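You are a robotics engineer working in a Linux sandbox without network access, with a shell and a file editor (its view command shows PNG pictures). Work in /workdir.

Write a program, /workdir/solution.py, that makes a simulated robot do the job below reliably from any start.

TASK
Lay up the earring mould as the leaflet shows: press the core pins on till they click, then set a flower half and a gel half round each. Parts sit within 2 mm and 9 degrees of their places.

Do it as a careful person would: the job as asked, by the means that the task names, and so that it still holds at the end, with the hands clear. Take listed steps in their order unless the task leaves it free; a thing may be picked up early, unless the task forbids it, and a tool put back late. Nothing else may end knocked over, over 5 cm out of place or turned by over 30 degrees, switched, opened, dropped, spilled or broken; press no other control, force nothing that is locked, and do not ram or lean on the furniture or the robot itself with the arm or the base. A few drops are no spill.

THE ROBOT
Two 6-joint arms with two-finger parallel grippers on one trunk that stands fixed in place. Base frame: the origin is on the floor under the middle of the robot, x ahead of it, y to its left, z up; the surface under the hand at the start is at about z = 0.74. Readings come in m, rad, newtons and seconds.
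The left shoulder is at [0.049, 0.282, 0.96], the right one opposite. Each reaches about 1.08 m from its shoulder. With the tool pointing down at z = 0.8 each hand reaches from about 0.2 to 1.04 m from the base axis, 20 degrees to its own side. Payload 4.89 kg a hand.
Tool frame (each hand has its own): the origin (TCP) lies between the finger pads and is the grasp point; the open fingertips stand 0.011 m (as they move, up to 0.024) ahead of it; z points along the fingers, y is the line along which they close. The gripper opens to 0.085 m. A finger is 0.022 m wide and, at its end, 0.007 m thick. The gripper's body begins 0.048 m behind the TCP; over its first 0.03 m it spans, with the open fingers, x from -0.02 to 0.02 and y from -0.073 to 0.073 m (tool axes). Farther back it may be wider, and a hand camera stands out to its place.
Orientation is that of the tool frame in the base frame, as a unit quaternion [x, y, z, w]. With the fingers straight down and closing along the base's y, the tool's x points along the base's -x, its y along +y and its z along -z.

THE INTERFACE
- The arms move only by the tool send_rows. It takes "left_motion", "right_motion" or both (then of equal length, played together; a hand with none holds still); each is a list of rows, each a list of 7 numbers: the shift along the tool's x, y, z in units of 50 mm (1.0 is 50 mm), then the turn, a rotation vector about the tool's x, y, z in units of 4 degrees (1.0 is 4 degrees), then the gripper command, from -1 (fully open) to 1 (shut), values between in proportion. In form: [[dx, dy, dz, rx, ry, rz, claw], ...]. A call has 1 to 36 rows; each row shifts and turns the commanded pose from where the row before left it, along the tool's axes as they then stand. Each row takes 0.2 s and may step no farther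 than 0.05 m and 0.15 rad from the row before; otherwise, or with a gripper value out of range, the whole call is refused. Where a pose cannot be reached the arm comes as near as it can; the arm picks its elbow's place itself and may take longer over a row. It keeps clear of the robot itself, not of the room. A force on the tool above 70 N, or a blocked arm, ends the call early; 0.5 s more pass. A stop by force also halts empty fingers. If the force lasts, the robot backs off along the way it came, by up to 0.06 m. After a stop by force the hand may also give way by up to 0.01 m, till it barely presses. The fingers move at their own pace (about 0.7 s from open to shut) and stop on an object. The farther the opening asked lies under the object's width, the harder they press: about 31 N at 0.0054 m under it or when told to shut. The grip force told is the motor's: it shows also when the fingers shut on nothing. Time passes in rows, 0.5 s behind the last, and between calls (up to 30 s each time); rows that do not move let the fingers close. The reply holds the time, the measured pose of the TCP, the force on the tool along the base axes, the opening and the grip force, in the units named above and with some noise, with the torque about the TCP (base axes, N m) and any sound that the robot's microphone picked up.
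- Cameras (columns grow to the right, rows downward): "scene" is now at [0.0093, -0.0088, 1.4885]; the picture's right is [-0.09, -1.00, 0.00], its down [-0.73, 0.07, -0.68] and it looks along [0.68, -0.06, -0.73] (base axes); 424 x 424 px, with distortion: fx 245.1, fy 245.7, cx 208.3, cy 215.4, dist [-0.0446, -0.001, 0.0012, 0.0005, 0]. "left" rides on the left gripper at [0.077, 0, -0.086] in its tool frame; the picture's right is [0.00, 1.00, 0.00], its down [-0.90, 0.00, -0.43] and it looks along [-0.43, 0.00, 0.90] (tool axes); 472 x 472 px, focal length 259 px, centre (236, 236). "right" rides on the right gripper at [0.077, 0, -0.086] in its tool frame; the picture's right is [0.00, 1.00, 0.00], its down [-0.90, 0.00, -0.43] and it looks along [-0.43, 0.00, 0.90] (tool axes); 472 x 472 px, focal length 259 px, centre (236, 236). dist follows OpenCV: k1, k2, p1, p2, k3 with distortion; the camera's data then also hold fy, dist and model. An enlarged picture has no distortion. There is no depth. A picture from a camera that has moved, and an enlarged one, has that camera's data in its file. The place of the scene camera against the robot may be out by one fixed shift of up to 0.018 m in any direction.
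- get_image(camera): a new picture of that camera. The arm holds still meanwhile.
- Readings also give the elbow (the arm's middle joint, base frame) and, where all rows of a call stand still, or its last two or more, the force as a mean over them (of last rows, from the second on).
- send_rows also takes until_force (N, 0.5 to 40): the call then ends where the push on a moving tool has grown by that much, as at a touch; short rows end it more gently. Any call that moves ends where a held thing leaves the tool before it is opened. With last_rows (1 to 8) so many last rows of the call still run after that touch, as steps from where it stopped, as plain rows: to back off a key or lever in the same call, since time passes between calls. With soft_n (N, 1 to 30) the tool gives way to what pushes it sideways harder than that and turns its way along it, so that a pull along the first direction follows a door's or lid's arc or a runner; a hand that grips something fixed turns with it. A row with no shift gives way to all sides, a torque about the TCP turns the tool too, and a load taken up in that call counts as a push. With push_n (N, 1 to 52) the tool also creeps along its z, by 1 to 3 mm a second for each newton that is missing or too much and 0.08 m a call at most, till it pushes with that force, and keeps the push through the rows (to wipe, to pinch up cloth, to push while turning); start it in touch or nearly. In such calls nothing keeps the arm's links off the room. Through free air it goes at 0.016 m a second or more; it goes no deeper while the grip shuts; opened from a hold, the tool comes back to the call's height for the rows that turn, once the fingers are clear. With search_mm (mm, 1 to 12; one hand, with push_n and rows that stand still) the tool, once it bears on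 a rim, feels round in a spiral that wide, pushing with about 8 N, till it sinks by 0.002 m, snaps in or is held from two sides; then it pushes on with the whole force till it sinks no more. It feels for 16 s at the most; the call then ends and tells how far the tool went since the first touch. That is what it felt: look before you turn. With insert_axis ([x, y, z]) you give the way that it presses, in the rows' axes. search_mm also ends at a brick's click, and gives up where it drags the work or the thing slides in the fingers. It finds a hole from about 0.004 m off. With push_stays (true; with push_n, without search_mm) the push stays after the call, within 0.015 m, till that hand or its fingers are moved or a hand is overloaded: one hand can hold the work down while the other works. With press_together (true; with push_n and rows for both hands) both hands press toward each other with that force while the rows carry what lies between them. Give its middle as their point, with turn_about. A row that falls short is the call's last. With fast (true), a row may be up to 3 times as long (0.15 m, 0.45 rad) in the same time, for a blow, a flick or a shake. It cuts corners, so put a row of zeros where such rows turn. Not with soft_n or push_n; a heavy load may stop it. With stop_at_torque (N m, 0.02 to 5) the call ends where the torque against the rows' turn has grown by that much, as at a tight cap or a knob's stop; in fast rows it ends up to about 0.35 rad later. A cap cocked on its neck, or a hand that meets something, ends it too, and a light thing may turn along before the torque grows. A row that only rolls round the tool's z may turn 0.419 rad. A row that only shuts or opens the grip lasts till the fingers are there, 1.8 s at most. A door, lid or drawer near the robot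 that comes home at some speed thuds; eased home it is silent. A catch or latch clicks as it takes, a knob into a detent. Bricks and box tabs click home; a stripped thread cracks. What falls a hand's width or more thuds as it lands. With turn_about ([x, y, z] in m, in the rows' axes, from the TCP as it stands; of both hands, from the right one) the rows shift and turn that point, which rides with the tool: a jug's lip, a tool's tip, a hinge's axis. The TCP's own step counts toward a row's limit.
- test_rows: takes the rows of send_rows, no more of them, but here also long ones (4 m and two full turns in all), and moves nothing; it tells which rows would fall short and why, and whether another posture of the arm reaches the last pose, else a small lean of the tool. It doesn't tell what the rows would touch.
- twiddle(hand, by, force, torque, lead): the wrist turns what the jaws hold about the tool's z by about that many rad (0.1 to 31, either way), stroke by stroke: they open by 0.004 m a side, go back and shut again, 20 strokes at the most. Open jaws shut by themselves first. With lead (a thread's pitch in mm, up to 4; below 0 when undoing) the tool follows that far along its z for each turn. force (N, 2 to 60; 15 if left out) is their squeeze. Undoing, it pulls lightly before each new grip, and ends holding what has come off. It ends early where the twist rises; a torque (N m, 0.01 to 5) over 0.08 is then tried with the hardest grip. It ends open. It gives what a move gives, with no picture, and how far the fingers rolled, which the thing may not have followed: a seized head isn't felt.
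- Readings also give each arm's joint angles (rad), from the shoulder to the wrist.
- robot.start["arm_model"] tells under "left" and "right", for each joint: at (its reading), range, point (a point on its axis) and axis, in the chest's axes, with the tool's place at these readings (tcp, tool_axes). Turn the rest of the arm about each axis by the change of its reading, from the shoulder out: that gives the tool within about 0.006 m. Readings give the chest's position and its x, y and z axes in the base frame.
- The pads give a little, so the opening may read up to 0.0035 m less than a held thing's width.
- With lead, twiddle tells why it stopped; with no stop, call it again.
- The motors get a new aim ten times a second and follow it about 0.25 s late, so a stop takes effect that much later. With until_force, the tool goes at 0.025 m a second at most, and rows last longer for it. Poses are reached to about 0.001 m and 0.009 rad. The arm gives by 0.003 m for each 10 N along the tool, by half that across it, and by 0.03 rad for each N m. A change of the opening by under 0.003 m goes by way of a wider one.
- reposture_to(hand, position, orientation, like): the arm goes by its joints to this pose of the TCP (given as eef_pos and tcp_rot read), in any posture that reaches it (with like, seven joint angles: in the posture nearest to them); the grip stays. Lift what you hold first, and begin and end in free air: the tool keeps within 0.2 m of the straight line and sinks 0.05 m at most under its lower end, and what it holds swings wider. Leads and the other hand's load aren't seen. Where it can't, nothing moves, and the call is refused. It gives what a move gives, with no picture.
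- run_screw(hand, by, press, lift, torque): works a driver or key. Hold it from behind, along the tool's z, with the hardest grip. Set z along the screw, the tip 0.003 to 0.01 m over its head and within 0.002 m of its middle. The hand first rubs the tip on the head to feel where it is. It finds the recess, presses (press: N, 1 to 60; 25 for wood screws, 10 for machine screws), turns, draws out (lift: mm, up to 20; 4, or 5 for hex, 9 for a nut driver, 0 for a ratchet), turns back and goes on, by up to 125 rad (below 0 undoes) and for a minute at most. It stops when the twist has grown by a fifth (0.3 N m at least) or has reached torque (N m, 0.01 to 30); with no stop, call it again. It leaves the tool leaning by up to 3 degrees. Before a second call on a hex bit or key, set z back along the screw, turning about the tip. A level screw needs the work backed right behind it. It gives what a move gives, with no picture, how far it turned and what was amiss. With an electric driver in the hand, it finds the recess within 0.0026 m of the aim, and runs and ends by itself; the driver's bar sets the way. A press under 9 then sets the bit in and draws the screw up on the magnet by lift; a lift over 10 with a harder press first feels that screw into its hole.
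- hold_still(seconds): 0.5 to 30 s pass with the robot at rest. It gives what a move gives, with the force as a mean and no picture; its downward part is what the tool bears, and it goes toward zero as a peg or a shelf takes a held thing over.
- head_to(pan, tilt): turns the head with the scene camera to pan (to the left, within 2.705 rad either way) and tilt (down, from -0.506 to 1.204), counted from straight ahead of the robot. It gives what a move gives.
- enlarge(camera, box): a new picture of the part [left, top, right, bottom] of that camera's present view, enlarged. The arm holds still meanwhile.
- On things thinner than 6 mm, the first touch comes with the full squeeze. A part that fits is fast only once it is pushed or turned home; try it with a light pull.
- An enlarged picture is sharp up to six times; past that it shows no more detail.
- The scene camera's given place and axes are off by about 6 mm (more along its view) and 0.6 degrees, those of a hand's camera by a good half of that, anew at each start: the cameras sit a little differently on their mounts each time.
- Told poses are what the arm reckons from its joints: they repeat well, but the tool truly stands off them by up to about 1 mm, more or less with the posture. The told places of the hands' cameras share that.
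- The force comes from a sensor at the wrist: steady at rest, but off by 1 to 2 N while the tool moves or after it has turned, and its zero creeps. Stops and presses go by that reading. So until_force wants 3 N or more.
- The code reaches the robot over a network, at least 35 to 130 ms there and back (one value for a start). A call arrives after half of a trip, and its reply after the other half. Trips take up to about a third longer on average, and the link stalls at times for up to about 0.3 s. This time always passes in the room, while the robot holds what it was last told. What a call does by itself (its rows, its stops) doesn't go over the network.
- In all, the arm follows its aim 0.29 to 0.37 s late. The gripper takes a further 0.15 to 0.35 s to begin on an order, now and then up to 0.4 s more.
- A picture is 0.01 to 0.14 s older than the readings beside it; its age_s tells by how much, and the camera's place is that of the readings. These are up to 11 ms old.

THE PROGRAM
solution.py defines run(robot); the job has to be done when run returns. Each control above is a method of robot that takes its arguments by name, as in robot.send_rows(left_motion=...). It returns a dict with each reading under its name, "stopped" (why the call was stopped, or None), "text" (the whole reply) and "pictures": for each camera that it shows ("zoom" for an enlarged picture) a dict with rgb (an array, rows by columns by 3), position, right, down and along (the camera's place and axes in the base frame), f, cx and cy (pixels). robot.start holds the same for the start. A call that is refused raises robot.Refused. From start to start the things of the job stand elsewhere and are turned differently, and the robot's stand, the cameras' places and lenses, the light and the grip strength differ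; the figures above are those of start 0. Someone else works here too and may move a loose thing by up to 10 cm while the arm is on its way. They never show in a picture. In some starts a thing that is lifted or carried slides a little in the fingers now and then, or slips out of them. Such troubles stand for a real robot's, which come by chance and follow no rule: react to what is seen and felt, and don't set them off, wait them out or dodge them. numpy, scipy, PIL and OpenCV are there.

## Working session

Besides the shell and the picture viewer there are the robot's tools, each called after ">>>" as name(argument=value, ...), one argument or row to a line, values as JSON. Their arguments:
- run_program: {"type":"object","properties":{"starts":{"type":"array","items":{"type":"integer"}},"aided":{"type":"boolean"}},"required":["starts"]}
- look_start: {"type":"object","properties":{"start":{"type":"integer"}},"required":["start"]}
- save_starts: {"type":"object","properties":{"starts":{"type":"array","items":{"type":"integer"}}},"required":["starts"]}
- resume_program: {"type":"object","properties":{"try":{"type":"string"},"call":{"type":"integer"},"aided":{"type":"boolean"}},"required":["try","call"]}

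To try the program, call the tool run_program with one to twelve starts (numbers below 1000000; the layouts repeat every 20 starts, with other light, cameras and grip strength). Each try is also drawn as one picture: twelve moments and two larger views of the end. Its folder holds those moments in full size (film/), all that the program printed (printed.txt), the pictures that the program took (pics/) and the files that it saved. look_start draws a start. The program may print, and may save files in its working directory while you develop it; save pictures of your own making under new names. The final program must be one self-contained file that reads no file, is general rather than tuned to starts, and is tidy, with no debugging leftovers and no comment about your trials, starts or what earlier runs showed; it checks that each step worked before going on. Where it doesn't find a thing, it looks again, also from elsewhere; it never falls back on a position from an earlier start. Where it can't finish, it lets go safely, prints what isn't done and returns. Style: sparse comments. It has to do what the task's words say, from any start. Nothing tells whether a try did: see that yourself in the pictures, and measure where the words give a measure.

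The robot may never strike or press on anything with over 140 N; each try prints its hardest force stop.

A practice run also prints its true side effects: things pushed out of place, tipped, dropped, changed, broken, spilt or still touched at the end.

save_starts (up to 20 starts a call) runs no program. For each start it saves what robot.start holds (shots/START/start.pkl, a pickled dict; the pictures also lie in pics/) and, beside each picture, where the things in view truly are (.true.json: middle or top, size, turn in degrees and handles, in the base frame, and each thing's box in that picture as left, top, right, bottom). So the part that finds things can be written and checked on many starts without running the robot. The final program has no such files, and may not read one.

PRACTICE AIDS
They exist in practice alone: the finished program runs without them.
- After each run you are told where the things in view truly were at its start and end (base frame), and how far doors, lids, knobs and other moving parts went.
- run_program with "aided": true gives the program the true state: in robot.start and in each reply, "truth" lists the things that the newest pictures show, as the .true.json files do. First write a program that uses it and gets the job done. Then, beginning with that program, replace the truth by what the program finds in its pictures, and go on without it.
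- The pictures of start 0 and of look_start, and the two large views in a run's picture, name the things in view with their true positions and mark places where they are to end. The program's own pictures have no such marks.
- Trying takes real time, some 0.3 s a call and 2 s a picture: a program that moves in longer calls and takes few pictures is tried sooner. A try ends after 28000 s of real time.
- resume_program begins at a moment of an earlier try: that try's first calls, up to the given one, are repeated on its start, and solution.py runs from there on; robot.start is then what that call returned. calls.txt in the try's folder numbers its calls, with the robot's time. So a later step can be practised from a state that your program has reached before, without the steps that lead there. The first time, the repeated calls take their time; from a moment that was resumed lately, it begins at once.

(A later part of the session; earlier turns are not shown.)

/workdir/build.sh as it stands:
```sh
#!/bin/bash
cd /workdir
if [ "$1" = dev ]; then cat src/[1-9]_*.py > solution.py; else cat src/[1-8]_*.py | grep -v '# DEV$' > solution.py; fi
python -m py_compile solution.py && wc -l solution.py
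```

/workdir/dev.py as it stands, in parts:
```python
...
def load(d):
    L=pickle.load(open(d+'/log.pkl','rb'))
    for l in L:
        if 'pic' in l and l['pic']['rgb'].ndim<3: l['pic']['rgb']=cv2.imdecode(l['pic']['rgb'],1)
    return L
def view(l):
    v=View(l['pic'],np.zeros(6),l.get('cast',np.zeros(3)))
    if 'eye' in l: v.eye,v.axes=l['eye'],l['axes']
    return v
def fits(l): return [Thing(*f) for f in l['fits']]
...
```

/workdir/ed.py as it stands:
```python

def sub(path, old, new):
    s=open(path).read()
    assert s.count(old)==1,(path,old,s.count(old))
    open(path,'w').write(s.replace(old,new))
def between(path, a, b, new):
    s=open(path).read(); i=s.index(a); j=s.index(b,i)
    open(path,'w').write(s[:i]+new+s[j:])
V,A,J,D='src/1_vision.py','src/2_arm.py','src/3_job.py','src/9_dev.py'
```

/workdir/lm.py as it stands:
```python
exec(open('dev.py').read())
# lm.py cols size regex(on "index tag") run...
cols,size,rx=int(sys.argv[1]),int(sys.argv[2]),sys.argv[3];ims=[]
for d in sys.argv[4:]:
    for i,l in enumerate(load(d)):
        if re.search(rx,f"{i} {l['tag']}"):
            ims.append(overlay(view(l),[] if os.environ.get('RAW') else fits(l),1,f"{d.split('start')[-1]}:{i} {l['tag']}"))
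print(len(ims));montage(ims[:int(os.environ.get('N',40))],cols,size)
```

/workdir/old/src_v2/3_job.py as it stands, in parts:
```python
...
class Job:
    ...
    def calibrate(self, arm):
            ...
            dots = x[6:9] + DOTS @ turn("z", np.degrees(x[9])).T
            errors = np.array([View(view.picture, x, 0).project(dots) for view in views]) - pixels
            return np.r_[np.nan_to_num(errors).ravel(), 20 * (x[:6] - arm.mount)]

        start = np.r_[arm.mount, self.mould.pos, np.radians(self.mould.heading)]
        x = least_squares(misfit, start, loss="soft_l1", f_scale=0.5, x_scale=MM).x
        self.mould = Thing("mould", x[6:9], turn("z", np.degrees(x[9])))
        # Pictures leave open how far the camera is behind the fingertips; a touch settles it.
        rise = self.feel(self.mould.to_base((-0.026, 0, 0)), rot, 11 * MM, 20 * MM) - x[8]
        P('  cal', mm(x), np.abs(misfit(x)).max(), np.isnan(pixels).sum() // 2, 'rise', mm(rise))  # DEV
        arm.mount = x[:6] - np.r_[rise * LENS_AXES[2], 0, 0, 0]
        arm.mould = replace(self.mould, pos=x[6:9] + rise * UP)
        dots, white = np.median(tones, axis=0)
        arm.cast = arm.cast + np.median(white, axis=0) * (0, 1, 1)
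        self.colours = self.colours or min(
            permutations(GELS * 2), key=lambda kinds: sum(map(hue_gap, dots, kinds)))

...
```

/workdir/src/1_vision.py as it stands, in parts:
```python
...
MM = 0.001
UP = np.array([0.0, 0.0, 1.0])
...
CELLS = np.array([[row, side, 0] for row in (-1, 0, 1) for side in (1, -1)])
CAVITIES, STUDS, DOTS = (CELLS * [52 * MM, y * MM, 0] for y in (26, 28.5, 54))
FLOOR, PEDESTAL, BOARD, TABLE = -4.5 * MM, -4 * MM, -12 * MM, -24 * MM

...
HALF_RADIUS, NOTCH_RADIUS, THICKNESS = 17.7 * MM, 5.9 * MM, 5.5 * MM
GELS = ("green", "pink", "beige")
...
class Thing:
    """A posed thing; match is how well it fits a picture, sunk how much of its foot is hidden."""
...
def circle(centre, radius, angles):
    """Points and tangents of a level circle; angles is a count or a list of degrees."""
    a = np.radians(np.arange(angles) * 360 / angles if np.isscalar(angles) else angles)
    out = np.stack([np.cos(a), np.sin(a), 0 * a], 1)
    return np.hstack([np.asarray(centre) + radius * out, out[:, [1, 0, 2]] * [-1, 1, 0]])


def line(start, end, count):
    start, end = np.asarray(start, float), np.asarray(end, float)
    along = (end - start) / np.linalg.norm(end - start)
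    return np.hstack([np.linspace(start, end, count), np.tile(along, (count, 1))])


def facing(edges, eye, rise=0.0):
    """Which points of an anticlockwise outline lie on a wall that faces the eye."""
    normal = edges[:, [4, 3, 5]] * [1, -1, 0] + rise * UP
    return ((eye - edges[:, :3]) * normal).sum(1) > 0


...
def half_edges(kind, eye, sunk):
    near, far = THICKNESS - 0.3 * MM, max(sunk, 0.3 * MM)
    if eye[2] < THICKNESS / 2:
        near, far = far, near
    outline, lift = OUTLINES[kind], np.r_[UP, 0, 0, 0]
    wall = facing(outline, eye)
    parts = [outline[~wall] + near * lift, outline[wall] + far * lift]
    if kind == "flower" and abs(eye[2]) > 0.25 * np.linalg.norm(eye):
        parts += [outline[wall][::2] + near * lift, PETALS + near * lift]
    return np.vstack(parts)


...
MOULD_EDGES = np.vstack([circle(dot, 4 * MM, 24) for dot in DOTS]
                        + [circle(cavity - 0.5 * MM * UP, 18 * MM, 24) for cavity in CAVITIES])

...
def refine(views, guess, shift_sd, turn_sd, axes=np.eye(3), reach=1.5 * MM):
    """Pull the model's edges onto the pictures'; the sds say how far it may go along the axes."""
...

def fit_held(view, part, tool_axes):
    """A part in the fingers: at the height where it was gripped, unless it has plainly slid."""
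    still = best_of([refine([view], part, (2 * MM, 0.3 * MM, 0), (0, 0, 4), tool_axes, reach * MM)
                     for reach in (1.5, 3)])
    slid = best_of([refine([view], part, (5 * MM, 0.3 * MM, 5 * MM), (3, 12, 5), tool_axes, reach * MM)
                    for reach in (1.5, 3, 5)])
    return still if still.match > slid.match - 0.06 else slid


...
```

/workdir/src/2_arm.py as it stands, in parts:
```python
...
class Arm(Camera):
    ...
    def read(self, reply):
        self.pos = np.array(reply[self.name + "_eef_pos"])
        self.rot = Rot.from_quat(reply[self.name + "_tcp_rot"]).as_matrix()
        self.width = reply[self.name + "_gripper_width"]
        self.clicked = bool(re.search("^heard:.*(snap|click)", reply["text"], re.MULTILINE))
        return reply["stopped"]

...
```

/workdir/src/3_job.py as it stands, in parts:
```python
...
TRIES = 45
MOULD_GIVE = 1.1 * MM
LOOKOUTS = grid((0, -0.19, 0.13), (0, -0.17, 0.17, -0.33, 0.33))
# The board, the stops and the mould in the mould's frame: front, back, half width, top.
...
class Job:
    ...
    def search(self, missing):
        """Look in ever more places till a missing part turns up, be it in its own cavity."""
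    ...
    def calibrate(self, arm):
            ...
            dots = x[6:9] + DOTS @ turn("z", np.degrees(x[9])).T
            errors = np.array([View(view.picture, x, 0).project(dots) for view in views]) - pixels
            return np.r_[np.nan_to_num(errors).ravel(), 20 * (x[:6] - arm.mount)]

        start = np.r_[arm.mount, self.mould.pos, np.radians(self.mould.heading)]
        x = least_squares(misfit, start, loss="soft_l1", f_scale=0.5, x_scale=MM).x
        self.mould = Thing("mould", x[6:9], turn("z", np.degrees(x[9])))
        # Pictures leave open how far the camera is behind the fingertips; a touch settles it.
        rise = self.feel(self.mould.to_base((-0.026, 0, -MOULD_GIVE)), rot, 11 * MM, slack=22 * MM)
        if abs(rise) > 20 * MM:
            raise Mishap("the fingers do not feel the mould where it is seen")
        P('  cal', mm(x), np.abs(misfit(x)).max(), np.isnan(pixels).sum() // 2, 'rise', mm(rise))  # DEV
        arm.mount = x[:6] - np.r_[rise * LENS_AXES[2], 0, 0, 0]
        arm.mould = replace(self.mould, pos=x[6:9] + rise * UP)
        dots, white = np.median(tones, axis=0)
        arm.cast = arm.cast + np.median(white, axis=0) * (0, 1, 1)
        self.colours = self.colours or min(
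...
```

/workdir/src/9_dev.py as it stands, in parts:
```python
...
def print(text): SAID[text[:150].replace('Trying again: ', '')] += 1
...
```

```bash
cd /workdir && cat > t12.py <<'E'
exec(open('dev.py').read())
S=[]
for d in sys.argv[1:]:
    for l in load(d):
        for name,a in l.get('args',[]):
            if name=='fit_held' and a[0][0] in GELS: S.append(('held',view(l),Thing(*a[0]),a[1]))
        if l['tag'].startswith('inspect'):
            for f in fits(l):
                if f.kind in GELS and f.tilt<1:
                    v=view(l); ray=f.middle-v.eye; rise=l['mould'][0][2]-3.5*MM-f.pos[2]
                    S.append(('free',v,replace(f,pos=f.pos+ray*rise/ray[2]),np.eye(3)))
par=dict(r=17.7,flat=0.1,notch=5.9,near=0.3,far=0.3)
def half_edges(kind, eye, sunk):
    near, far = THICKNESS - par['near'] * MM, par['far']* MM
    r=par['r']*MM; end = np.degrees(np.arccos(3.5*MM / r))
    outline=np.vstack([circle((-2.5*MM, 0, 0), r, np.linspace(-end, end, 36)),
                      circle((0, 0, 0), par['notch']*MM, np.linspace(-78, 78, 12)) * [1, 1, 1, -1, -1, 1],
                      line((par['flat'] * MM, 16.5 * MM, 0), (par['flat'] * MM, 7 * MM, 0), 8),
                      line((par['flat'] * MM, -7 * MM, 0), (par['flat'] * MM, -16.5 * MM, 0), 8)])
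    lift =np.r_[UP, 0, 0, 0]; wall = facing(outline, eye)
    return np.vstack([outline[~wall] + near * lift, outline[wall] + far * lift])
def ev():
    o={}
    for k,v,p,ax in S:
        if k=='held': p=replace(p,pos=p.pos+0.5*MM*UP)
        a=refine([v],p,(2*MM,1*MM,0),(0,0,6),ax); b=refine([v],a,5*MM,(0,0,6),ax)
        o.setdefault(k,[]).append((a.match,b.match,(b.pos-a.pos)[2]*1000,((a.pos-p.pos)@p.rot[:,0])*1000))
    return {k:np.round(np.mean(x,0),3).tolist() for k,x in o.items()}
base=dict(par)
for ch in [{},dict(r=17.5),dict(r=17.3),dict(flat=0.3),dict(flat=-.1),dict(near=.7),dict(far=.7),dict(far=1.1),dict(notch=6.1),dict(near=.6,far=.6),dict(near=.5,far=.9)]:
    par=dict(base,**ch); print(ch,ev())
E
python t12.py runs/016_start{0,1,3,5}
```

```text
{} {'free': [0.966, 0.971, -0.447, -0.012], 'held': [0.863, 0.943, -1.759, 0.174]}
{'r': 17.5} {'free': [0.952, 0.968, 1.243, 0.118], 'held': [0.939, 0.948, -0.493, 0.317]}
{'r': 17.3} {'free': [0.88, 0.961, 2.931, 0.239], 'held': [0.936, 0.948, 0.766, 0.452]}
{'flat': 0.3} {'free': [0.966, 0.969, 0.498, -0.087], 'held': [0.907, 0.942, -1.094, 0.113]}
{'flat': -0.1} {'free': [0.937, 0.961, -1.394, 0.053], 'held': [0.79, 0.933, -2.444, 0.174]}
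{'near': 0.7} {'free': [0.964, 0.97, 0.722, -0.119], 'held': [0.931, 0.945, -0.661, 0.046]}
{'far': 0.7} {'free': [0.968, 0.97, 0.328, 0.077], 'held': [0.913, 0.945, -1.057, 0.292]}
{'far': 1.1} {'free': [0.945, 0.959, 1.1, 0.163], 'held': [0.921, 0.928, -0.347, 0.402]}
{'notch': 6.1} {'free': [0.948, 0.952, -0.358, -0.042], 'held': [0.865, 0.939, -1.71, 0.126]}
{'near': 0.6, 'far': 0.6} {'free': [0.954, 0.965, 1.008, -0.026], 'held': [0.932, 0.94, -0.407, 0.163]}
{'near': 0.5, 'far': 0.9} {'free': [0.94, 0.959, 1.297, 0.066], 'held': [0.925, 0.928, -0.149, 0.278]}
```

```bash
cd /workdir && python - <<'E'
exec(open('ed.py').read())
sub(V,'''CAVITIES, STUDS, DOTS = (CELLS * [52 * MM, y * MM, 0] for y in (26, 28.5, 54))
FLOOR, PEDESTAL, BOARD, TABLE = -4.5 * MM, -4 * MM, -12 * MM, -24 * MM''','''CAVITIES, STUDS, DOTS = ((CELLS * [52, y, 0] + z * UP) * MM for y, z in ((26, -0.2), (28.5, 0), (54, 0.3)))
FLOOR, PEDESTAL, BOARD, TABLE = -3.5 * MM, -3 * MM, -11 * MM, -23 * MM''')
sub(V,'circle(cavity - 0.5 * MM * UP, 18 * MM, 24)','circle(cavity, 18 * MM, 24)')
sub(V,'''    near, far = THICKNESS - 0.3 * MM, max(sunk, 0.3 * MM)
''','''    bevel = 0.3 * MM if kind == "flower" else 0.5 * MM
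    near, far = THICKNESS - bevel, max(sunk, bevel)
''')
sub(V,'slid.match - 0.06','slid.match - 0.1')
sub(J,'MOULD_GIVE = 1.1 * MM\n','')
sub(J,'(-0.026, 0, -MOULD_GIVE)','(-0.026, 0, 0)')
E
./build.sh dev
```

```text
1296 solution.py
```

>>> run_program(
  starts=[4,6,7,8,9,10,11,12,13,14],
  aided=true,
)

```text
start 4: the program ran to its end; ended at 613 s after 478 calls; force stops 0; side effects: none; picture: runs/017_start4/film.png
truly, at the start (base frame, m): flower half middle [0.495, 0.03, 0.763], turned -90.0 degrees; beige gel half middle [0.563, -0.322, 0.763], turned -90.0 degrees; flower half middle [0.495, -0.04, 0.763], turned -90.0 degrees; beige gel half middle [0.563, -0.392, 0.763], turned -90.0 degrees; flower half middle [0.563, 0.03, 0.763], turned -90.0 degrees; pink gel half middle [0.631, -0.322, 0.763], turned -90.0 degrees; flower half middle [0.563, -0.04, 0.763], turned -90.0 degrees; pink gel half middle [0.631, -0.392, 0.763], turned -90.0 degrees; flower half middle [0.631, 0.03, 0.763], turned -90.0 degrees; green gel half middle [0.495, -0.322, 0.763], turned -90.0 degrees; flower half middle [0.631, -0.04, 0.763], turned -90.0 degrees; green gel half middle [0.495, -0.392, 0.763], turned -90.0 degrees; core pin middle [0.712, 0.106, 0.763], turned -176.0 degrees; core pin middle [0.681, -0.35, 0.763], turned 144.0 degrees; core pin middle [0.669, 0.017, 0.763], turned -92.0 degrees; core pin middle [0.455, -0.39, 0.763], turned -132.0 degrees
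truly, at the end (base frame, m): flower half middle [0.508, -0.156, 0.762], turned -90.0 degrees; beige gel half middle [0.508, -0.139, 0.762], turned -90.0 degrees; flower half middle [0.508, -0.193, 0.762], turned 90.0 degrees; beige gel half middle [0.508, -0.211, 0.762], turned 91.0 degrees; flower half middle [0.56, -0.157, 0.762], turned -90.0 degrees; pink gel half middle [0.56, -0.139, 0.762], turned -90.0 degrees; flower half middle [0.56, -0.193, 0.762], turned 90.0 degrees; pink gel half middle [0.56, -0.211, 0.762], turned 90.0 degrees; flower half middle [0.612, -0.157, 0.762], turned -90.0 degrees; green gel half middle [0.612, -0.139, 0.762], turned -89.0 degrees; flower half middle [0.612, -0.193, 0.762], turned 91.0 degrees; green gel half middle [0.612, -0.211, 0.762], turned 91.0 degrees; core pin middle [0.612, -0.146, 0.771], turned -175.0 degrees; core pin middle [0.612, -0.203, 0.771], turned 144.0 degrees; core pin middle [0.56, -0.146, 0.771], turned -93.0 degrees; core pin middle [0.56, -0.203, 0.771], turned -131.0 degrees
{'The mould is laid up.': 1}

start 6: the program ran to its end; ended at 687 s after 505 calls; force stops 0; side effects: none; picture: runs/017_start6/film.png
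truly, at the start (base frame, m): flower half middle [0.545, 0.08, 0.763], turned -90.0 degrees; beige gel half middle [0.613, -0.272, 0.763], turned -90.0 degrees; flower half middle [0.545, 0.01, 0.763], turned -90.0 degrees; beige gel half middle [0.613, -0.342, 0.763], turned -90.0 degrees; flower half middle [0.613, 0.08, 0.763], turned -90.0 degrees; pink gel half middle [0.681, -0.272, 0.763], turned -90.0 degrees; flower half middle [0.613, 0.01, 0.763], turned -90.0 degrees; pink gel half middle [0.681, -0.342, 0.763], turned -90.0 degrees; flower half middle [0.681, 0.08, 0.763], turned -90.0 degrees; green gel half middle [0.545, -0.272, 0.763], turned -90.0 degrees; flower half middle [0.681, 0.01, 0.763], turned -90.0 degrees; green gel half middle [0.545, -0.342, 0.763], turned -90.0 degrees; core pin middle [0.506, 0.192, 0.763], turned -122.0 degrees; core pin middle [0.496, -0.134, 0.763], turned -59.0 degrees; core pin middle [0.744, 0.243, 0.751], turned 22.0 degrees; core pin middle [0.489, -0.189, 0.751], turned -49.0 degrees
truly, at the end (base frame, m): flower half middle [0.558, -0.107, 0.762], turned -90.0 degrees; beige gel half middle [0.558, -0.089, 0.762], turned -89.0 degrees; flower half middle [0.558, -0.143, 0.762], turned 90.0 degrees; beige gel half middle [0.558, -0.161, 0.762], turned 90.0 degrees; flower half middle [0.61, -0.107, 0.762], turned -89.0 degrees; pink gel half middle [0.61, -0.088, 0.762], turned -90.0 degrees; flower half middle [0.611, -0.143, 0.762], turned 89.0 degrees; pink gel half middle [0.611, -0.161, 0.762], turned 91.0 degrees; flower half middle [0.662, -0.107, 0.762], turned -91.0 degrees; green gel half middle [0.662, -0.088, 0.762], turned -91.0 degrees; flower half middle [0.663, -0.143, 0.762],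 turned 89.0 degrees; green gel half middle [0.663, -0.161, 0.762], turned 90.0 degrees; core pin middle [0.558, -0.096, 0.771], turned -122.0 degrees; core pin middle [0.61, -0.153, 0.771], turned -59.0 degrees; core pin middle [0.662, -0.096, 0.771], turned -53.0 degrees; core pin middle [0.558, -0.153, 0.771], turned -49.0 degrees
{'The mould is laid up.': 1}

start 7: the program ran to its end; ended at 851 s after 570 calls; force stops 0; side effects: none; picture: runs/017_start7/film.png
truly, at the start (base frame, m): flower half middle [0.595, -0.02, 0.763], turned -90.0 degrees; beige gel half middle [0.663, -0.372, 0.763], turned -90.0 degrees; flower half middle [0.595, -0.09, 0.763], turned -90.0 degrees; beige gel half middle [0.663, -0.442, 0.763], turned -90.0 degrees; flower half middle [0.663, -0.02, 0.763], turned -90.0 degrees; flower half middle [0.663, -0.09, 0.763], turned -90.0 degrees; pink gel half middle [0.731, -0.442, 0.763], turned -90.0 degrees; flower half middle [0.731, -0.02, 0.763], turned -90.0 degrees; green gel half middle [0.595, -0.372, 0.763], turned -90.0 degrees; flower half middle [0.731, -0.09, 0.763], turned -90.0 degrees; green gel half middle [0.595, -0.442, 0.763], turned -90.0 degrees; core pin middle [0.751, 0.16, 0.751], turned 140.0 degrees; core pin middle [0.614, -0.399, 0.763], turned 94.0 degrees; core pin middle [0.768, -0.099, 0.763], turned 102.0 degrees; core pin middle [0.742, -0.547, 0.763], turned -75.0 degrees; core pin middle [0.587, 0.017, 0.763], turned -94.0 degrees
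truly, at the end (base frame, m): flower half middle [0.608, -0.207, 0.762], turned -91.0 degrees; beige gel half middle [0.608, -0.189, 0.762], turned -89.0 degrees; flower half middle [0.608, -0.244, 0.762], turned 89.0 degrees; beige gel half middle [0.608, -0.261, 0.762], turned 90.0 degrees; flower half middle [0.66, -0.207, 0.762], turned -90.0 degrees; pink gel half middle [0.66, -0.189, 0.762], turned -90.0 degrees; flower half middle [0.66, -0.243, 0.762], turned 90.0 degrees; pink gel half middle [0.66, -0.261, 0.762], turned 90.0 degrees; flower half middle [0.712, -0.207, 0.762], turned -89.0 degrees; green gel half middle [0.712, -0.189, 0.762], turned -88.0 degrees; flower half middle [0.712, -0.243, 0.762], turned 90.0 degrees; green gel half middle [0.712, -0.261, 0.762], turned 90.0 degrees; core pin middle [0.608, -0.197, 0.771], turned 54.0 degrees; core pin middle [0.66, -0.254, 0.771], turned 139.0 degrees; core pin middle [0.712, -0.197, 0.771], turned 146.0 degrees; core pin middle [0.712, -0.254, 0.771], turned -77.0 degrees
{'the pin part slipped out of the fingers.': 1, 'The mould is laid up.': 1}

start 8: the program ran to its end; ended at 654 s after 485 calls; force stops 0; side effects: none; picture: runs/017_start8/film.png
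truly, at the start (base frame, m): beige gel half middle [0.563, -0.322, 0.763], turned -90.0 degrees; beige gel half middle [0.563, -0.392, 0.763], turned -90.0 degrees; pink gel half middle [0.631, -0.322, 0.763], turned -90.0 degrees; pink gel half middle [0.631, -0.392, 0.763], turned -90.0 degrees; core pin middle [0.729, 0.078, 0.763], turned 129.0 degrees; core pin middle [0.615, -0.365, 0.763], turned -102.0 degrees; green t-shirt middle [0.609, 0.341, 0.775], its own corners (two of the hem, then the upper outer ends) [[0.529, 0.346, 0.742], [0.606, 0.364, 0.742], [0.627, 0.241, 0.741], [0.549, 0.413, 0.743]], the middle of its top edge [0.702, 0.288, 0.742], 18% lying open; earring leaflet middle [0.874, -0.175, 0.885], turned -90.0 degrees; earring board middle [0.71, -0.175, 0.75], turned -90.0 degrees; earring mould middle [0.56, -0.175, 0.758], turned -90.0 degrees; cream middle [0.537, 0.53, 0.757], turned -90.0 degrees; tray middle [0.655, 0.583, 0.751], turned -90.0 degrees; glove pack middle [0.537, 0.63, 0.751], turned -86.0 degrees; linen cloth middle [0.54, -0.629, 0.756], its own corners [[0.61, -0.727, 0.741], [0.561, -0.642, 0.741], [0.483, -0.55, 0.741], [0.423, -0.629, 0.741]], 26% lying open; folded green t-shirt middle [0.35, 0.557, 0.771], turned -89.0 degrees
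truly, at the end (base frame, m): flower half middle [0.508, -0.157, 0.762], turned -91.0 degrees; beige gel half middle [0.508, -0.139, 0.762], turned -90.0 degrees; flower half middle [0.509, -0.194, 0.762], turned 89.0 degrees; beige gel half middle [0.508, -0.211, 0.762], turned 89.0 degrees; flower half middle [0.56, -0.157, 0.762], turned -91.0 degrees; pink gel half middle [0.56, -0.139, 0.762], turned -90.0 degrees; flower half middle [0.561, -0.194, 0.762], turned 90.0 degrees; pink gel half middle [0.56, -0.211, 0.762], turned 90.0 degrees; flower half middle [0.613, -0.157, 0.762], turned -90.0 degrees; green gel half middle [0.612, -0.139, 0.762], turned -89.0 degrees; flower half middle [0.613, -0.193, 0.762], turned 90.0 degrees; green gel half middle [0.612, -0.212, 0.762], turned 92.0 degrees; core pin middle [0.612, -0.147, 0.771], turned 129.0 degrees; core pin middle [0.612, -0.204, 0.771], turned -118.0 degrees; core pin middle [0.508, -0.147, 0.771], turned -159.0 degrees; core pin middle [0.56, -0.204, 0.771], turned 173.0 degrees
{'The mould is laid up.': 1}

start 9: the program ran to its end; ended at 643 s after 501 calls; force stops 1, the hardest at 70 N; side effects: none; picture: runs/017_start9/film.png
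truly, at the start (base frame, m): flower half middle [0.495, 0.03, 0.763], turned -90.0 degrees; beige gel half middle [0.563, -0.322, 0.763], turned -90.0 degrees; beige gel half middle [0.563, -0.392, 0.763], turned -90.0 degrees; flower half middle [0.563, 0.03, 0.763], turned -90.0 degrees; pink gel half middle [0.631, -0.322, 0.763], turned -90.0 degrees; flower half middle [0.563, -0.04, 0.763], turned -90.0 degrees; pink gel half middle [0.631, -0.392, 0.763], turned -90.0 degrees; flower half middle [0.631, 0.03, 0.763], turned -90.0 degrees; green gel half middle [0.495, -0.322, 0.763], turned -90.0 degrees; flower half middle [0.631, -0.04, 0.763], turned -90.0 degrees; core pin middle [0.635, -0.075, 0.763], turned 13.0 degrees; core pin middle [0.678, -0.008, 0.763], turned -56.0 degrees; core pin middle [0.614, -0.273, 0.763], turned 78.0 degrees; core pin middle [0.659, 0.099, 0.763], turned 124.0 degrees; core pin middle [0.726, -0.428, 0.763], turned -102.0 degrees; green t-shirt middle [0.609, 0.341, 0.775], its own corners (two of the hem, then the upper outer ends) [[0.529, 0.346, 0.742], [0.606, 0.365, 0.742], [0.626, 0.242, 0.741], [0.549, 0.413, 0.743]], the middle of its top edge [0.702, 0.289, 0.742], 18% lying open
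truly, at the end (base frame, m): flower half middle [0.508, -0.156, 0.762], turned -91.0 degrees; beige gel half middle [0.508, -0.138, 0.762], turned -91.0 degrees; flower half middle [0.509, -0.193, 0.762], turned 90.0 degrees; beige gel half middle [0.508, -0.211, 0.762], turned 91.0 degrees; flower half middle [0.561, -0.157, 0.762], turned -90.0 degrees; pink gel half middle [0.56, -0.139, 0.762], turned -90.0 degrees; flower half middle [0.56, -0.193, 0.762], turned 91.0 degrees; pink gel half middle [0.56, -0.211, 0.762], turned 90.0 degrees; flower half middle [0.612, -0.157, 0.762], turned -91.0 degrees; green gel half middle [0.613, -0.138, 0.762], turned -91.0 degrees; flower half middle [0.613, -0.193, 0.762], turned 89.0 degrees; green gel half middle [0.612, -0.211, 0.762], turned 89.0 degrees; core pin middle [0.508, -0.146, 0.771], turned 13.0 degrees; core pin middle [0.508, -0.203, 0.771], turned 142.0 degrees; core pin middle [0.56, -0.146, 0.771], turned -57.0 degrees; core pin middle [0.56, -0.203, 0.771], turned 78.0 degrees
{"the right hand's camera does not make out the mould.": 2, 'the arm was stopped in row 4 (right hand): the force on the tool passed its limit at 70 N (the readings are from after the stop); the co': 1, 'The mould is laid up.': 1}

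start 10: the program ran to its end; ended at 700 s after 502 calls; force stops 0; side effects: none; picture: runs/017_start10/film.png
truly, at the start (base frame, m): flower half middle [0.495, -0.02, 0.763], turned -90.0 degrees; beige gel half middle [0.563, -0.372, 0.763], turned -90.0 degrees; flower half middle [0.495, -0.09, 0.763], turned -90.0 degrees; beige gel half middle [0.563, -0.442, 0.763], turned -90.0 degrees; flower half middle [0.563, -0.02, 0.763], turned -90.0 degrees; pink gel half middle [0.631, -0.372, 0.763], turned -90.0 degrees; flower half middle [0.563, -0.09, 0.763], turned -90.0 degrees; pink gel half middle [0.631, -0.442, 0.763], turned -90.0 degrees; flower half middle [0.631, -0.02, 0.763], turned -90.0 degrees; flower half middle [0.631, -0.09, 0.763], turned -90.0 degrees; core pin middle [0.534, 0.019, 0.763], turned 55.0 degrees; core pin middle [0.7, -0.395, 0.763], turned 97.0 degrees; core pin middle [0.584, 0.034, 0.763], turned 16.0 degrees; core pin middle [0.646, -0.615, 0.751], turned -21.0 degrees; core pin middle [0.681, -0.262, 0.763], turned 112.0 degrees; core pin middle [0.727, -0.382, 0.763], turned 44.0 degrees
truly, at the end (base frame, m): flower half middle [0.509, -0.206, 0.762], turned -90.0 degrees; beige gel half middle [0.509, -0.188, 0.762], turned -89.0 degrees; flower half middle [0.508, -0.242, 0.762], turned 90.0 degrees; beige gel half middle [0.509, -0.261, 0.762], turned 89.0 degrees; flower half middle [0.56, -0.206, 0.762], turned -90.0 degrees; pink gel half middle [0.56, -0.188, 0.762], turned -89.0 degrees; flower half middle [0.56, -0.243, 0.762], turned 90.0 degrees; pink gel half middle [0.561, -0.261, 0.762], turned 89.0 degrees; flower half middle [0.612, -0.206, 0.762], turned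 -90.0 degrees; green gel half middle [0.613, -0.188, 0.762], turned -90.0 degrees; flower half middle [0.612, -0.242, 0.762], turned 90.0 degrees; green gel half middle [0.613, -0.26, 0.762], turned 89.0 degrees; core pin middle [0.509, -0.196, 0.771], turned 56.0 degrees; core pin middle [0.613, -0.196, 0.771], turned 96.0 degrees; core pin middle [0.561, -0.196, 0.771], turned 15.0 degrees; core pin middle [0.613, -0.253, 0.771], turned 70.0 degrees
{'the green part slipped out of the fingers.': 1, 'The mould is laid up.': 1}

start 11: the program ran to its end; ended at 588 s after 401 calls; force stops 0; side effects: none; picture: runs/017_start11/film.png
truly, at the start (base frame, m): flower half middle [0.645, 0.13, 0.763], turned -90.0 degrees; beige gel half middle [0.713, -0.222, 0.763], turned -90.0 degrees; flower half middle [0.645, 0.06, 0.763], turned -90.0 degrees; beige gel half middle [0.713, -0.292, 0.763], turned -90.0 degrees; flower half middle [0.713, 0.13, 0.763], turned -90.0 degrees; pink gel half middle [0.781, -0.222, 0.763], turned -90.0 degrees; flower half middle [0.713, 0.06, 0.763], turned -90.0 degrees; pink gel half middle [0.781, -0.292, 0.763], turned -90.0 degrees; flower half middle [0.781, 0.13, 0.763], turned -90.0 degrees; green gel half middle [0.645, -0.222, 0.763], turned -90.0 degrees; green gel half middle [0.645, -0.292, 0.763], turned -90.0 degrees; core pin middle [0.58, 0.054, 0.745], turned -90.0 degrees; core pin middle [0.588, -0.078, 0.751], turned 128.0 degrees; core pin middle [0.55, 0.154, 0.751], turned 35.0 degrees; core pin middle [0.636, -0.255, 0.763], turned 48.0 degrees; core pin middle [0.723, 0.024, 0.763], turned 13.0 degrees
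truly, at the end (base frame, m): flower half middle [0.659, -0.057, 0.762], turned -89.0 degrees; beige gel half middle [0.713, -0.222, 0.763], turned -90.0 degrees; flower half middle [0.762, -0.094, 0.762], turned 91.0 degrees; flower half middle [0.711, -0.057, 0.762], turned -90.0 degrees; pink gel half middle [0.781, -0.222, 0.763], turned -90.0 degrees; flower half middle [0.658, -0.094, 0.762], turned 91.0 degrees; flower half middle [0.763, -0.058, 0.762], turned -91.0 degrees; green gel half middle [0.645, -0.222, 0.763], turned -90.0 degrees; flower half middle [0.711, -0.094, 0.762], turned 88.0 degrees; green gel half middle [0.645, -0.292, 0.763], turned -90.0 degrees; core pin middle [0.762, -0.104, 0.771], turned 46.0 degrees; core pin middle [0.711, -0.047, 0.771], turned 128.0 degrees; core pin middle [0.659, -0.047, 0.771], turned 35.0 degrees; core pin middle [0.71, -0.104, 0.771], turned 50.0 degrees; core pin middle [0.763, -0.047, 0.771], turned 13.0 degrees; core pin middle [0.658, -0.104, 0.771], turned -118.0 degrees
{'the fingers do not feel the mould where it is seen.': 1, 'Stopped: the left arm cannot get out of the way. Not done, by cavity: gel 1, gel 2, gel 3, gel 4, gel 5, gel 6.': 1}

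start 12: the program ran to its end; ended at 697 s after 505 calls; force stops 0; side effects: none; picture: runs/017_start12/film.png
truly, at the start (base frame, m): flower half middle [0.545, 0.08, 0.763], turned -90.0 degrees; beige gel half middle [0.613, -0.272, 0.763], turned -90.0 degrees; flower half middle [0.545, 0.01, 0.763], turned -90.0 degrees; beige gel half middle [0.613, -0.342, 0.763], turned -90.0 degrees; flower half middle [0.613, 0.08, 0.763], turned -90.0 degrees; pink gel half middle [0.681, -0.272, 0.763], turned -90.0 degrees; flower half middle [0.613, 0.01, 0.763], turned -90.0 degrees; pink gel half middle [0.681, -0.342, 0.763], turned -90.0 degrees; flower half middle [0.681, 0.08, 0.763], turned -90.0 degrees; green gel half middle [0.545, -0.272, 0.763], turned -90.0 degrees; flower half middle [0.681, 0.01, 0.763], turned -90.0 degrees; green gel half middle [0.545, -0.342, 0.763], turned -90.0 degrees; core pin middle [0.778, -0.044, 0.763], turned 134.0 degrees; core pin middle [0.64, -0.437, 0.763], turned -62.0 degrees; core pin middle [0.554, 0.263, 0.751], turned 0.0 degrees; core pin middle [0.498, -0.441, 0.763], turned -58.0 degrees
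truly, at the end (base frame, m): flower half middle [0.558, -0.107, 0.762], turned -90.0 degrees; beige gel half middle [0.559, -0.088, 0.762], turned -92.0 degrees; flower half middle [0.559, -0.143, 0.762], turned 89.0 degrees; beige gel half middle [0.558, -0.161, 0.762], turned 90.0 degrees; flower half middle [0.61, -0.106, 0.762], turned -90.0 degrees; pink gel half middle [0.61, -0.088, 0.762], turned -90.0 degrees; flower half middle [0.61, -0.142, 0.762], turned 90.0 degrees; pink gel half middle [0.61, -0.16, 0.762], turned 92.0 degrees; flower half middle [0.663, -0.106, 0.762], turned -90.0 degrees; green gel half middle [0.662, -0.088, 0.762], turned -90.0 degrees; flower half middle [0.662, -0.142, 0.762], turned 90.0 degrees; green gel half middle [0.662, -0.161, 0.762], turned 92.0 degrees; core pin middle [0.662, -0.153, 0.771], turned 133.0 degrees; core pin middle [0.558, -0.153, 0.771], turned -60.0 degrees; core pin middle [0.558, -0.096, 0.771], turned -90.0 degrees; core pin middle [0.61, -0.096, 0.771], turned -57.0 degrees
{'The mould is laid up.': 1}

start 13: the program ran to its end; ended at 795 s after 577 calls; force stops 0; side effects: none; picture: runs/017_start13/film.png
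truly, at the start (base frame, m): flower half middle [0.595, 0.03, 0.763], turned -90.0 degrees; beige gel half middle [0.663, -0.322, 0.763], turned -90.0 degrees; flower half middle [0.595, -0.04, 0.763], turned -90.0 degrees; beige gel half middle [0.663, -0.392, 0.763], turned -90.0 degrees; flower half middle [0.663, 0.03, 0.763], turned -90.0 degrees; pink gel half middle [0.731, -0.322, 0.763], turned -90.0 degrees; flower half middle [0.663, -0.04, 0.763], turned -90.0 degrees; pink gel half middle [0.731, -0.392, 0.763], turned -90.0 degrees; flower half middle [0.731, 0.03, 0.763], turned -90.0 degrees; green gel half middle [0.595, -0.322, 0.763], turned -90.0 degrees; flower half middle [0.731, -0.04, 0.763], turned -90.0 degrees; green gel half middle [0.595, -0.392, 0.763], turned -90.0 degrees; core pin middle [0.629, 0.064, 0.763], turned 36.0 degrees; core pin middle [0.826, -0.391, 0.763], turned -106.0 degrees; core pin middle [0.53, -0.422, 0.745], turned 90.0 degrees; core pin middle [0.561, -0.003, 0.763], turned 7.0 degrees
truly, at the end (base frame, m): flower half middle [0.608, -0.157, 0.762], turned -89.0 degrees; beige gel half middle [0.608, -0.139, 0.762], turned -88.0 degrees; flower half middle [0.608, -0.193, 0.762], turned 91.0 degrees; beige gel half middle [0.608, -0.211, 0.762], turned 90.0 degrees; flower half middle [0.66, -0.157, 0.762], turned -90.0 degrees; pink gel half middle [0.66, -0.139, 0.762], turned -89.0 degrees; flower half middle [0.66, -0.193, 0.762], turned 90.0 degrees; pink gel half middle [0.66, -0.211, 0.762], turned 91.0 degrees; flower half middle [0.712, -0.157, 0.762], turned -91.0 degrees; green gel half middle [0.712, -0.139, 0.762], turned -90.0 degrees; flower half middle [0.712, -0.193, 0.762], turned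 90.0 degrees; green gel half middle [0.712, -0.211, 0.762], turned 90.0 degrees; core pin middle [0.608, -0.147, 0.771], turned 36.0 degrees; core pin middle [0.712, -0.204, 0.771], turned -105.0 degrees; core pin middle [0.712, -0.147, 0.771], turned -119.0 degrees; core pin middle [0.608, -0.204, 0.771], turned -12.0 degrees
{'The mould is laid up.': 1}

start 14: the program ran to its end; ended at 149 s after 164 calls; force stops 1, the hardest at 70 N; side effects: none; picture: runs/017_start14/film.png
truly, at the start (base frame, m): flower half middle [0.545, 0.13, 0.763], turned -90.0 degrees; beige gel half middle [0.613, -0.222, 0.763], turned -90.0 degrees; flower half middle [0.545, 0.06, 0.763], turned -90.0 degrees; beige gel half middle [0.613, -0.292, 0.763], turned -90.0 degrees; flower half middle [0.613, 0.13, 0.763], turned -90.0 degrees; pink gel half middle [0.681, -0.222, 0.763], turned -90.0 degrees; flower half middle [0.613, 0.06, 0.763], turned -90.0 degrees; pink gel half middle [0.681, -0.292, 0.763], turned -90.0 degrees; flower half middle [0.681, 0.13, 0.763], turned -90.0 degrees; green gel half middle [0.545, -0.222, 0.763], turned -90.0 degrees; flower half middle [0.681, 0.06, 0.763], turned -90.0 degrees; green gel half middle [0.545, -0.292, 0.763], turned -90.0 degrees; core pin middle [0.499, 0.256, 0.763], turned 150.0 degrees; core pin middle [0.647, -0.319, 0.763], turned 29.0 degrees; core pin middle [0.502, 0.094, 0.763], turned 123.0 degrees; core pin middle [0.721, -0.149, 0.763], turned -153.0 degrees
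truly, at the end (base frame, m): flower half middle [0.545, 0.13, 0.763], turned -90.0 degrees; beige gel half middle [0.613, -0.222, 0.763], turned -90.0 degrees; flower half middle [0.545, 0.06, 0.763], turned -90.0 degrees; beige gel half middle [0.613, -0.292, 0.763], turned -90.0 degrees; flower half middle [0.613, 0.13, 0.763], turned -90.0 degrees; pink gel half middle [0.681, -0.222, 0.763], turned -90.0 degrees; flower half middle [0.613, 0.06, 0.763], turned -90.0 degrees; pink gel half middle [0.681, -0.292, 0.763], turned -90.0 degrees; flower half middle [0.681, 0.13, 0.763], turned -90.0 degrees; green gel half middle [0.545, -0.222, 0.763], turned -90.0 degrees; flower half middle [0.681, 0.06, 0.763], turned -90.0 degrees; green gel half middle [0.545, -0.292, 0.763], turned -90.0 degrees; core pin middle [0.499, 0.256, 0.763], turned 150.0 degrees; core pin middle [0.647, -0.319, 0.763], turned 29.0 degrees; core pin middle [0.502, 0.094, 0.763], turned 123.0 degrees; core pin middle [0.721, -0.149, 0.763], turned -153.0 degrees
{'the arm was stopped in row 4 (right hand): the force on the tool passed its limit at 70 N (the readings are from after the stop); the co': 1, "the right hand's camera does not make out the mould.": 44, 'Stopped: too many tries went wrong. Not done, by cavity: pin 1, pin 2, pin 3, pin 4, pin 5, pin 6, flower 1, flower 2, flower 3, flower 4, flower 5, f': 1}
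```

```bash
cd /workdir; for r in 9 14; do grep -vE 'find_parts| pic |park' runs/017_start$r/out.txt | head -24 | cut -c1-165; echo; done; tail -22 runs/017_start11/out.txt | cut -c1-260; python -c "
import pickle;M=pickle.load(open('Ms.pkl','rb'));print([M[k] for k in (9,11,14)])"
```

```text
> survey
< fit_mould mould@[567.5, -187.2, 765.7] h-0.6 t0.3 m0.68
< survey None
> calibrate right
  #13 t19.2 r travel<hover [515.2, -288.5, 1059.6] [-65.5, -0.3, -0.2] F [0.2, 2.7, -1.1] w 85.1 0.0  
  #14 t20.7 r travel<hover [514.9, -288.1, 917.3] [-65.4, -0.1, -0.1] F [0.9, 3.0, -0.9] w 85.1 0.0  
< fit_mould mould@[561.5, -174.8, 757.2] h-0.3 t0.3 m0.55
MISHAP the right hand's camera does not make out the mould
> calibrate right
  #17 t23.0 r travel<hover [514.8, -288.2, 917.2] [-65.4, -0.1, -0.1] F [1.0, 2.6, -1.2] w 85.1 0.0  
< fit_mould mould@[561.4, -174.8, 757.2] h-0.3 t0.3 m0.43
MISHAP the right hand's camera does not make out the mould
> calibrate right
  #20 t25.2 r travel<hover [514.8, -288.2, 917.2] [-65.4, -0.1, -0.1] F [0.9, 2.8, -0.8] w 85.1 0.1  
< fit_mould mould@[561.6, -175.0, 757.4] h-0.3 t0.4 m0.55
  #23 t27.8 r travel<hover [574.0, -201.4, 916.8] [-65.3, 0.1, 0.1] F [1.0, 2.4, -1.4] w 85.1 0.0  
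  #24 t29.1 r travel<hover [574.0, -202.2, 828.3] [-65.4, 0.3, 0.2] F [0.9, 2.7, -0.8] w 85.1 0.1  
< fit_mould mould@[560.9, -175.0, 756.7] h-0.3 t0.4 m0.69
  #27 t35.5 r travel<hover [548.8, -147.3, 828.2] [114.7, -0.4, -0.0] F [-1.0, -4.0, 0.9] w 85.1 0.1  
< fit_mould mould@[559.5, -174.5, 756.5] h-0.3 t0.4 m0.89
  #30 t37.9 r travel<hover [548.8, -147.3, 908.3] [114.5, 0.0, 0.0] F [-0.8, -3.6, 0.6] w 85.1 0.2  
  #31 t39.1 r travel<hover [478.1, -212.0, 907.5] [114.5, -0.1, -0.2] F [-0.9, -3.1, 1.3] w 85.1 0.1  
< fit_mould mould@[560.2, -175.0, 756.8] h-0.3 t0.3 m0.79
  #34 t42.2 r travel<hover [534.6, -173.7, 907.9] [114.5, 0.1, -0.2] F [-1.2, -3.3, 1.1] w 11.2 0.1  

> survey
< fit_mould mould@[626.2, -62.1, 764.7] h0.3 t0.4 m0.80
< survey None
> calibrate right
  #13 t19.0 r travel<hover [587.5, -169.3, 1059.7] [-57.6, 0.2, 0.1] F [-1.0, 1.0, 0.0] w 85.1 0.0  
  #14 t20.5 r travel<hover [587.3, -169.0, 916.4] [-57.6, 0.2, 0.1] F [-0.6, 1.2, 0.6] w 85.1 0.0  
< fit_mould mould@[609.4, -71.9, 765.3] h0.5 t0.4 m0.91
  #17 t23.1 r travel<hover [626.0, -97.1, 916.1] [-57.6, 0.3, -0.0] F [-0.2, 1.1, 0.2] w 85.1 0.1  
  #18 t24.2 r travel<hover [625.7, -97.5, 836.3] [-57.6, 0.2, 0.1] F [-0.9, 1.4, 0.7] w 85.1 0.0  
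< fit_mould mould@[609.6, -71.7, 765.4] h0.4 t0.3 m0.91
  #21 t30.6 r travel<hover [594.0, -46.4, 836.4] [122.1, 0.2, 0.3] F [0.7, -1.4, -0.3] w 85.1 0.1  
< fit_mould mould@[610.6, -78.5, 765.6] h0.5 t0.2 m0.92
  #24 t33.3 r travel<hover [593.5, -46.9, 916.8] [122.2, 0.1, 0.1] F [1.3, -1.0, -0.6] w 85.1 0.0  
  #25 t34.5 r travel<hover [534.0, -127.3, 916.7] [122.2, -0.1, -0.2] F [1.1, -1.4, -0.1] w 85.1 0.0  
< fit_mould mould@[609.7, -78.6, 765.7] h0.5 t0.1 m0.90
  #28 t37.7 r travel<hover [584.1, -74.9, 916.3] [122.2, 0.0, 0.0] F [0.4, -1.6, -0.3] w 11.2 0.1  
  #29 t39.4 r travel<hover [585.2, -74.5, 786.4] [122.2, 0.0, 0.3] F [-0.4, -0.8, 2.4] w 11.2 0.0  ['stops so far: 1, the hardest at 70 N', 'stopped in row 4 (right 
MISHAP the arm was stopped in row 4 (right hand): the force on the tool passed its limit at 70 N (the readings are from after the stop); the commanded pose is now th
> calibrate right
  #30 t41.1 r travel<hover [584.9, -74.9, 863.0] [122.2, 0.1, 0.1] F [1.0, -1.6, -0.1] w 84.7 0.0  ['stops so far: 1, the hardest at 70 N']
  #31 t46.1 r travel<hover [570.2, -182.2, 863.3] [-58.0, 0.2, 0.1] F [-0.5, 1.1, -0.3] w 84.7 0.1  ['stops so far: 1, the hardest at 70 N']
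< fit_mould mould@[624.1, -75.3, 741.7] h3.4 t0.8 m0.16
MISHAP the right hand's camera does not make out the mould
> calibrate right

  #388 t566.8 l approach<set_half [761.5, -97.9, 812.0] [-90.0, -0.1, 0.1] F [-0.3, -0.3, 0.2] w 34.8 24.0 {'until_force': 6} 
  #389 t568.3 l approach<set_half [762.1, -97.8, 794.5] [-90.0, -0.1, 0.1] F [0.2, -0.2, 0.2] w 34.8 23.4 {'until_force': 6} 
  #390 t569.2 l approach<set_half [761.7, -100.6, 792.9] [-90.0, 0.0, 0.2] F [0.2, 0.2, 0.4] w 34.8 23.7 {'until_force': 6} 
  #391 t571.2 l lower<set_half [761.6, -100.6, 786.3] [-90.0, -0.1, 0.1] F [0.4, 0.2, 0.7] w 34.8 23.8 {'until_force': 3.5} ["stopped in row 6 (left hand): the force on the tool changed by as much as was asked; the commanded pose now lies on the row's line, as
  off [-0.7, 0.1, 2.9]
< set_half None
  #392 t572.8 l grip<let_go [761.6, -100.6, 786.3] [-90.0, -0.1, 0.1] F [0.7, -0.3, -0.2] w 42.0 0.1  
  #393 t573.7 l let_go<fill [761.8, -100.1, 822.9] [-90.0, -0.2, 0.0] F [-0.2, -0.1, -1.3] w 42.0 0.1  
> verify flower 5 None
  #394 t575.3 l travel<hover [762.8, -95.1, 825.7] [-90.0, -0.2, 0.0] F [0.1, 0.0, -0.1] w 16.8 0.0  
  #395 t577.0 l feel<is_down [762.7, -95.3, 801.2] [-90.0, -0.2, 0.0] F [0.5, 0.3, 0.3] w 16.8 0.1 {'until_force': 6} 
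  #396 t579.4 l lower<feel [762.5, -95.4, 789.3] [-90.0, -0.2, 0.0] F [0.6, -0.2, 0.7] w 16.8 0.1 {'until_force': 4} ["stopped in row 9 (left hand): the force on the tool changed by as much as was asked; the commanded pose now lies on the row's line, as far al
  #397 t580.4 l let_go<feel [762.5, -95.1, 825.2] [-90.0, -0.2, 0.0] F [0.0, 0.1, -0.6] w 16.8 0.0  
  pat 0.1
  #399 pic 72 view_cell<verify
  dots [[-0.5, 0.0], [-0.3, -0.3], [-0.3, 0.1], [-0.2, -0.2]]
  seat flower 5 [-0.1, -0.8] 1.1 0.86 True
< verify True
< fill None
  #400 t583.6 l travel<park [739.1, -77.0, 1059.2] [-90.0, -0.2, 0.1] F [-0.3, 0.3, -0.1] w 16.8 0.0  
  #401 t587.5 l travel<park [503.0, 484.0, 1060.8] [-0.5, 0.1, -0.1] F [-2.5, -1.3, -0.6] w 16.8 0.1  
cpu 28.186756112
[array([ 0.56 , -0.175,  0.764]), array([ 0.71 , -0.075,  0.764]), array([ 0.61 , -0.075,  0.764])]
```

```bash
cd /workdir && cat runs/017_*/out.txt | grep -E '^  press' | python -c "
import sys,re,numpy as np
a=[(eval(re.search(r'\[.*\]',l)[0]),'True' in l) for l in sys.stdin]
t=np.array([x for x,k in a if k]);print(len(a),len(t),t.mean(0),t.std(0),[x for x,k in a if not k])"; cat runs/01[267]_*/out.txt | grep -oE "(stopped in row|hand out of|hand .{0,20}short).*" | sed -E 's/[0-9.]+/N/g; s/(left|right) hand/hand/' | cut -c1-200 | sort | uniq -c | sort -rn | head; python lm.py 4 380 '^(6|7|9|10) ' runs/017_start9; grep -h '^  cal' runs/017_*/out.txt | awk '{print $(NF-3),$(NF-2),$NF}' | cut -c1-4,19- | tr '\n' ';'
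```

```text
54 52 [ 0.43846154 -0.00576923 -0.42884615] [0.30201493 0.24370021 0.31703951] [[-0.8, -0.7, 3.6], [0.1, 0.9, 2.2]]
    426 stopped in row N (hand): the force on the tool changed by as much as was asked; the commanded pose now lies on the row's line, as far along as the tool got"]
     48 stopped in row N (hand): the force on the tool changed by as much as was asked; the commanded pose now l']
     22 stopped in row N (hand): the force on the tool changed by as much as was asked; the commanded pose now ']
     13 stopped in row N (hand): the force on the tool changed by as much as was asked; the commanded pose now li']
     13 stopped in row N (hand): the force on the tool changed by as much as was asked (hand on the other arm); t']
      8 stopped in row N (hand): it sank and bears again, or is held from two sides; the commanded pose is now th']
      6 stopped in row N (hand): the held thing left the tool; the commanded pose is now the measured one']
      6 stopped in row N (hand): the force on the tool passed its limit at N N (the readings are from after the ']
      5 stopped in row N (hand): the force on the tool passed its limit at N N (the readings are from after the']
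      5 stopped in row N (hand): it sank and bears again, or is held from two sides; the commanded pose is now the measured one']
4
0.385 1 2.6;0.373 3 -4.3;0.570 -4.7;0.33 0 5.1;0.16 1 7.3;0.39 0 1.7;0.30 1 -0.5;0.380 1.1;0.184 2 3.5;0.285 1 -5.1;0.377 2 -3.7;0.52 0 -6.0;0.505.7;
```

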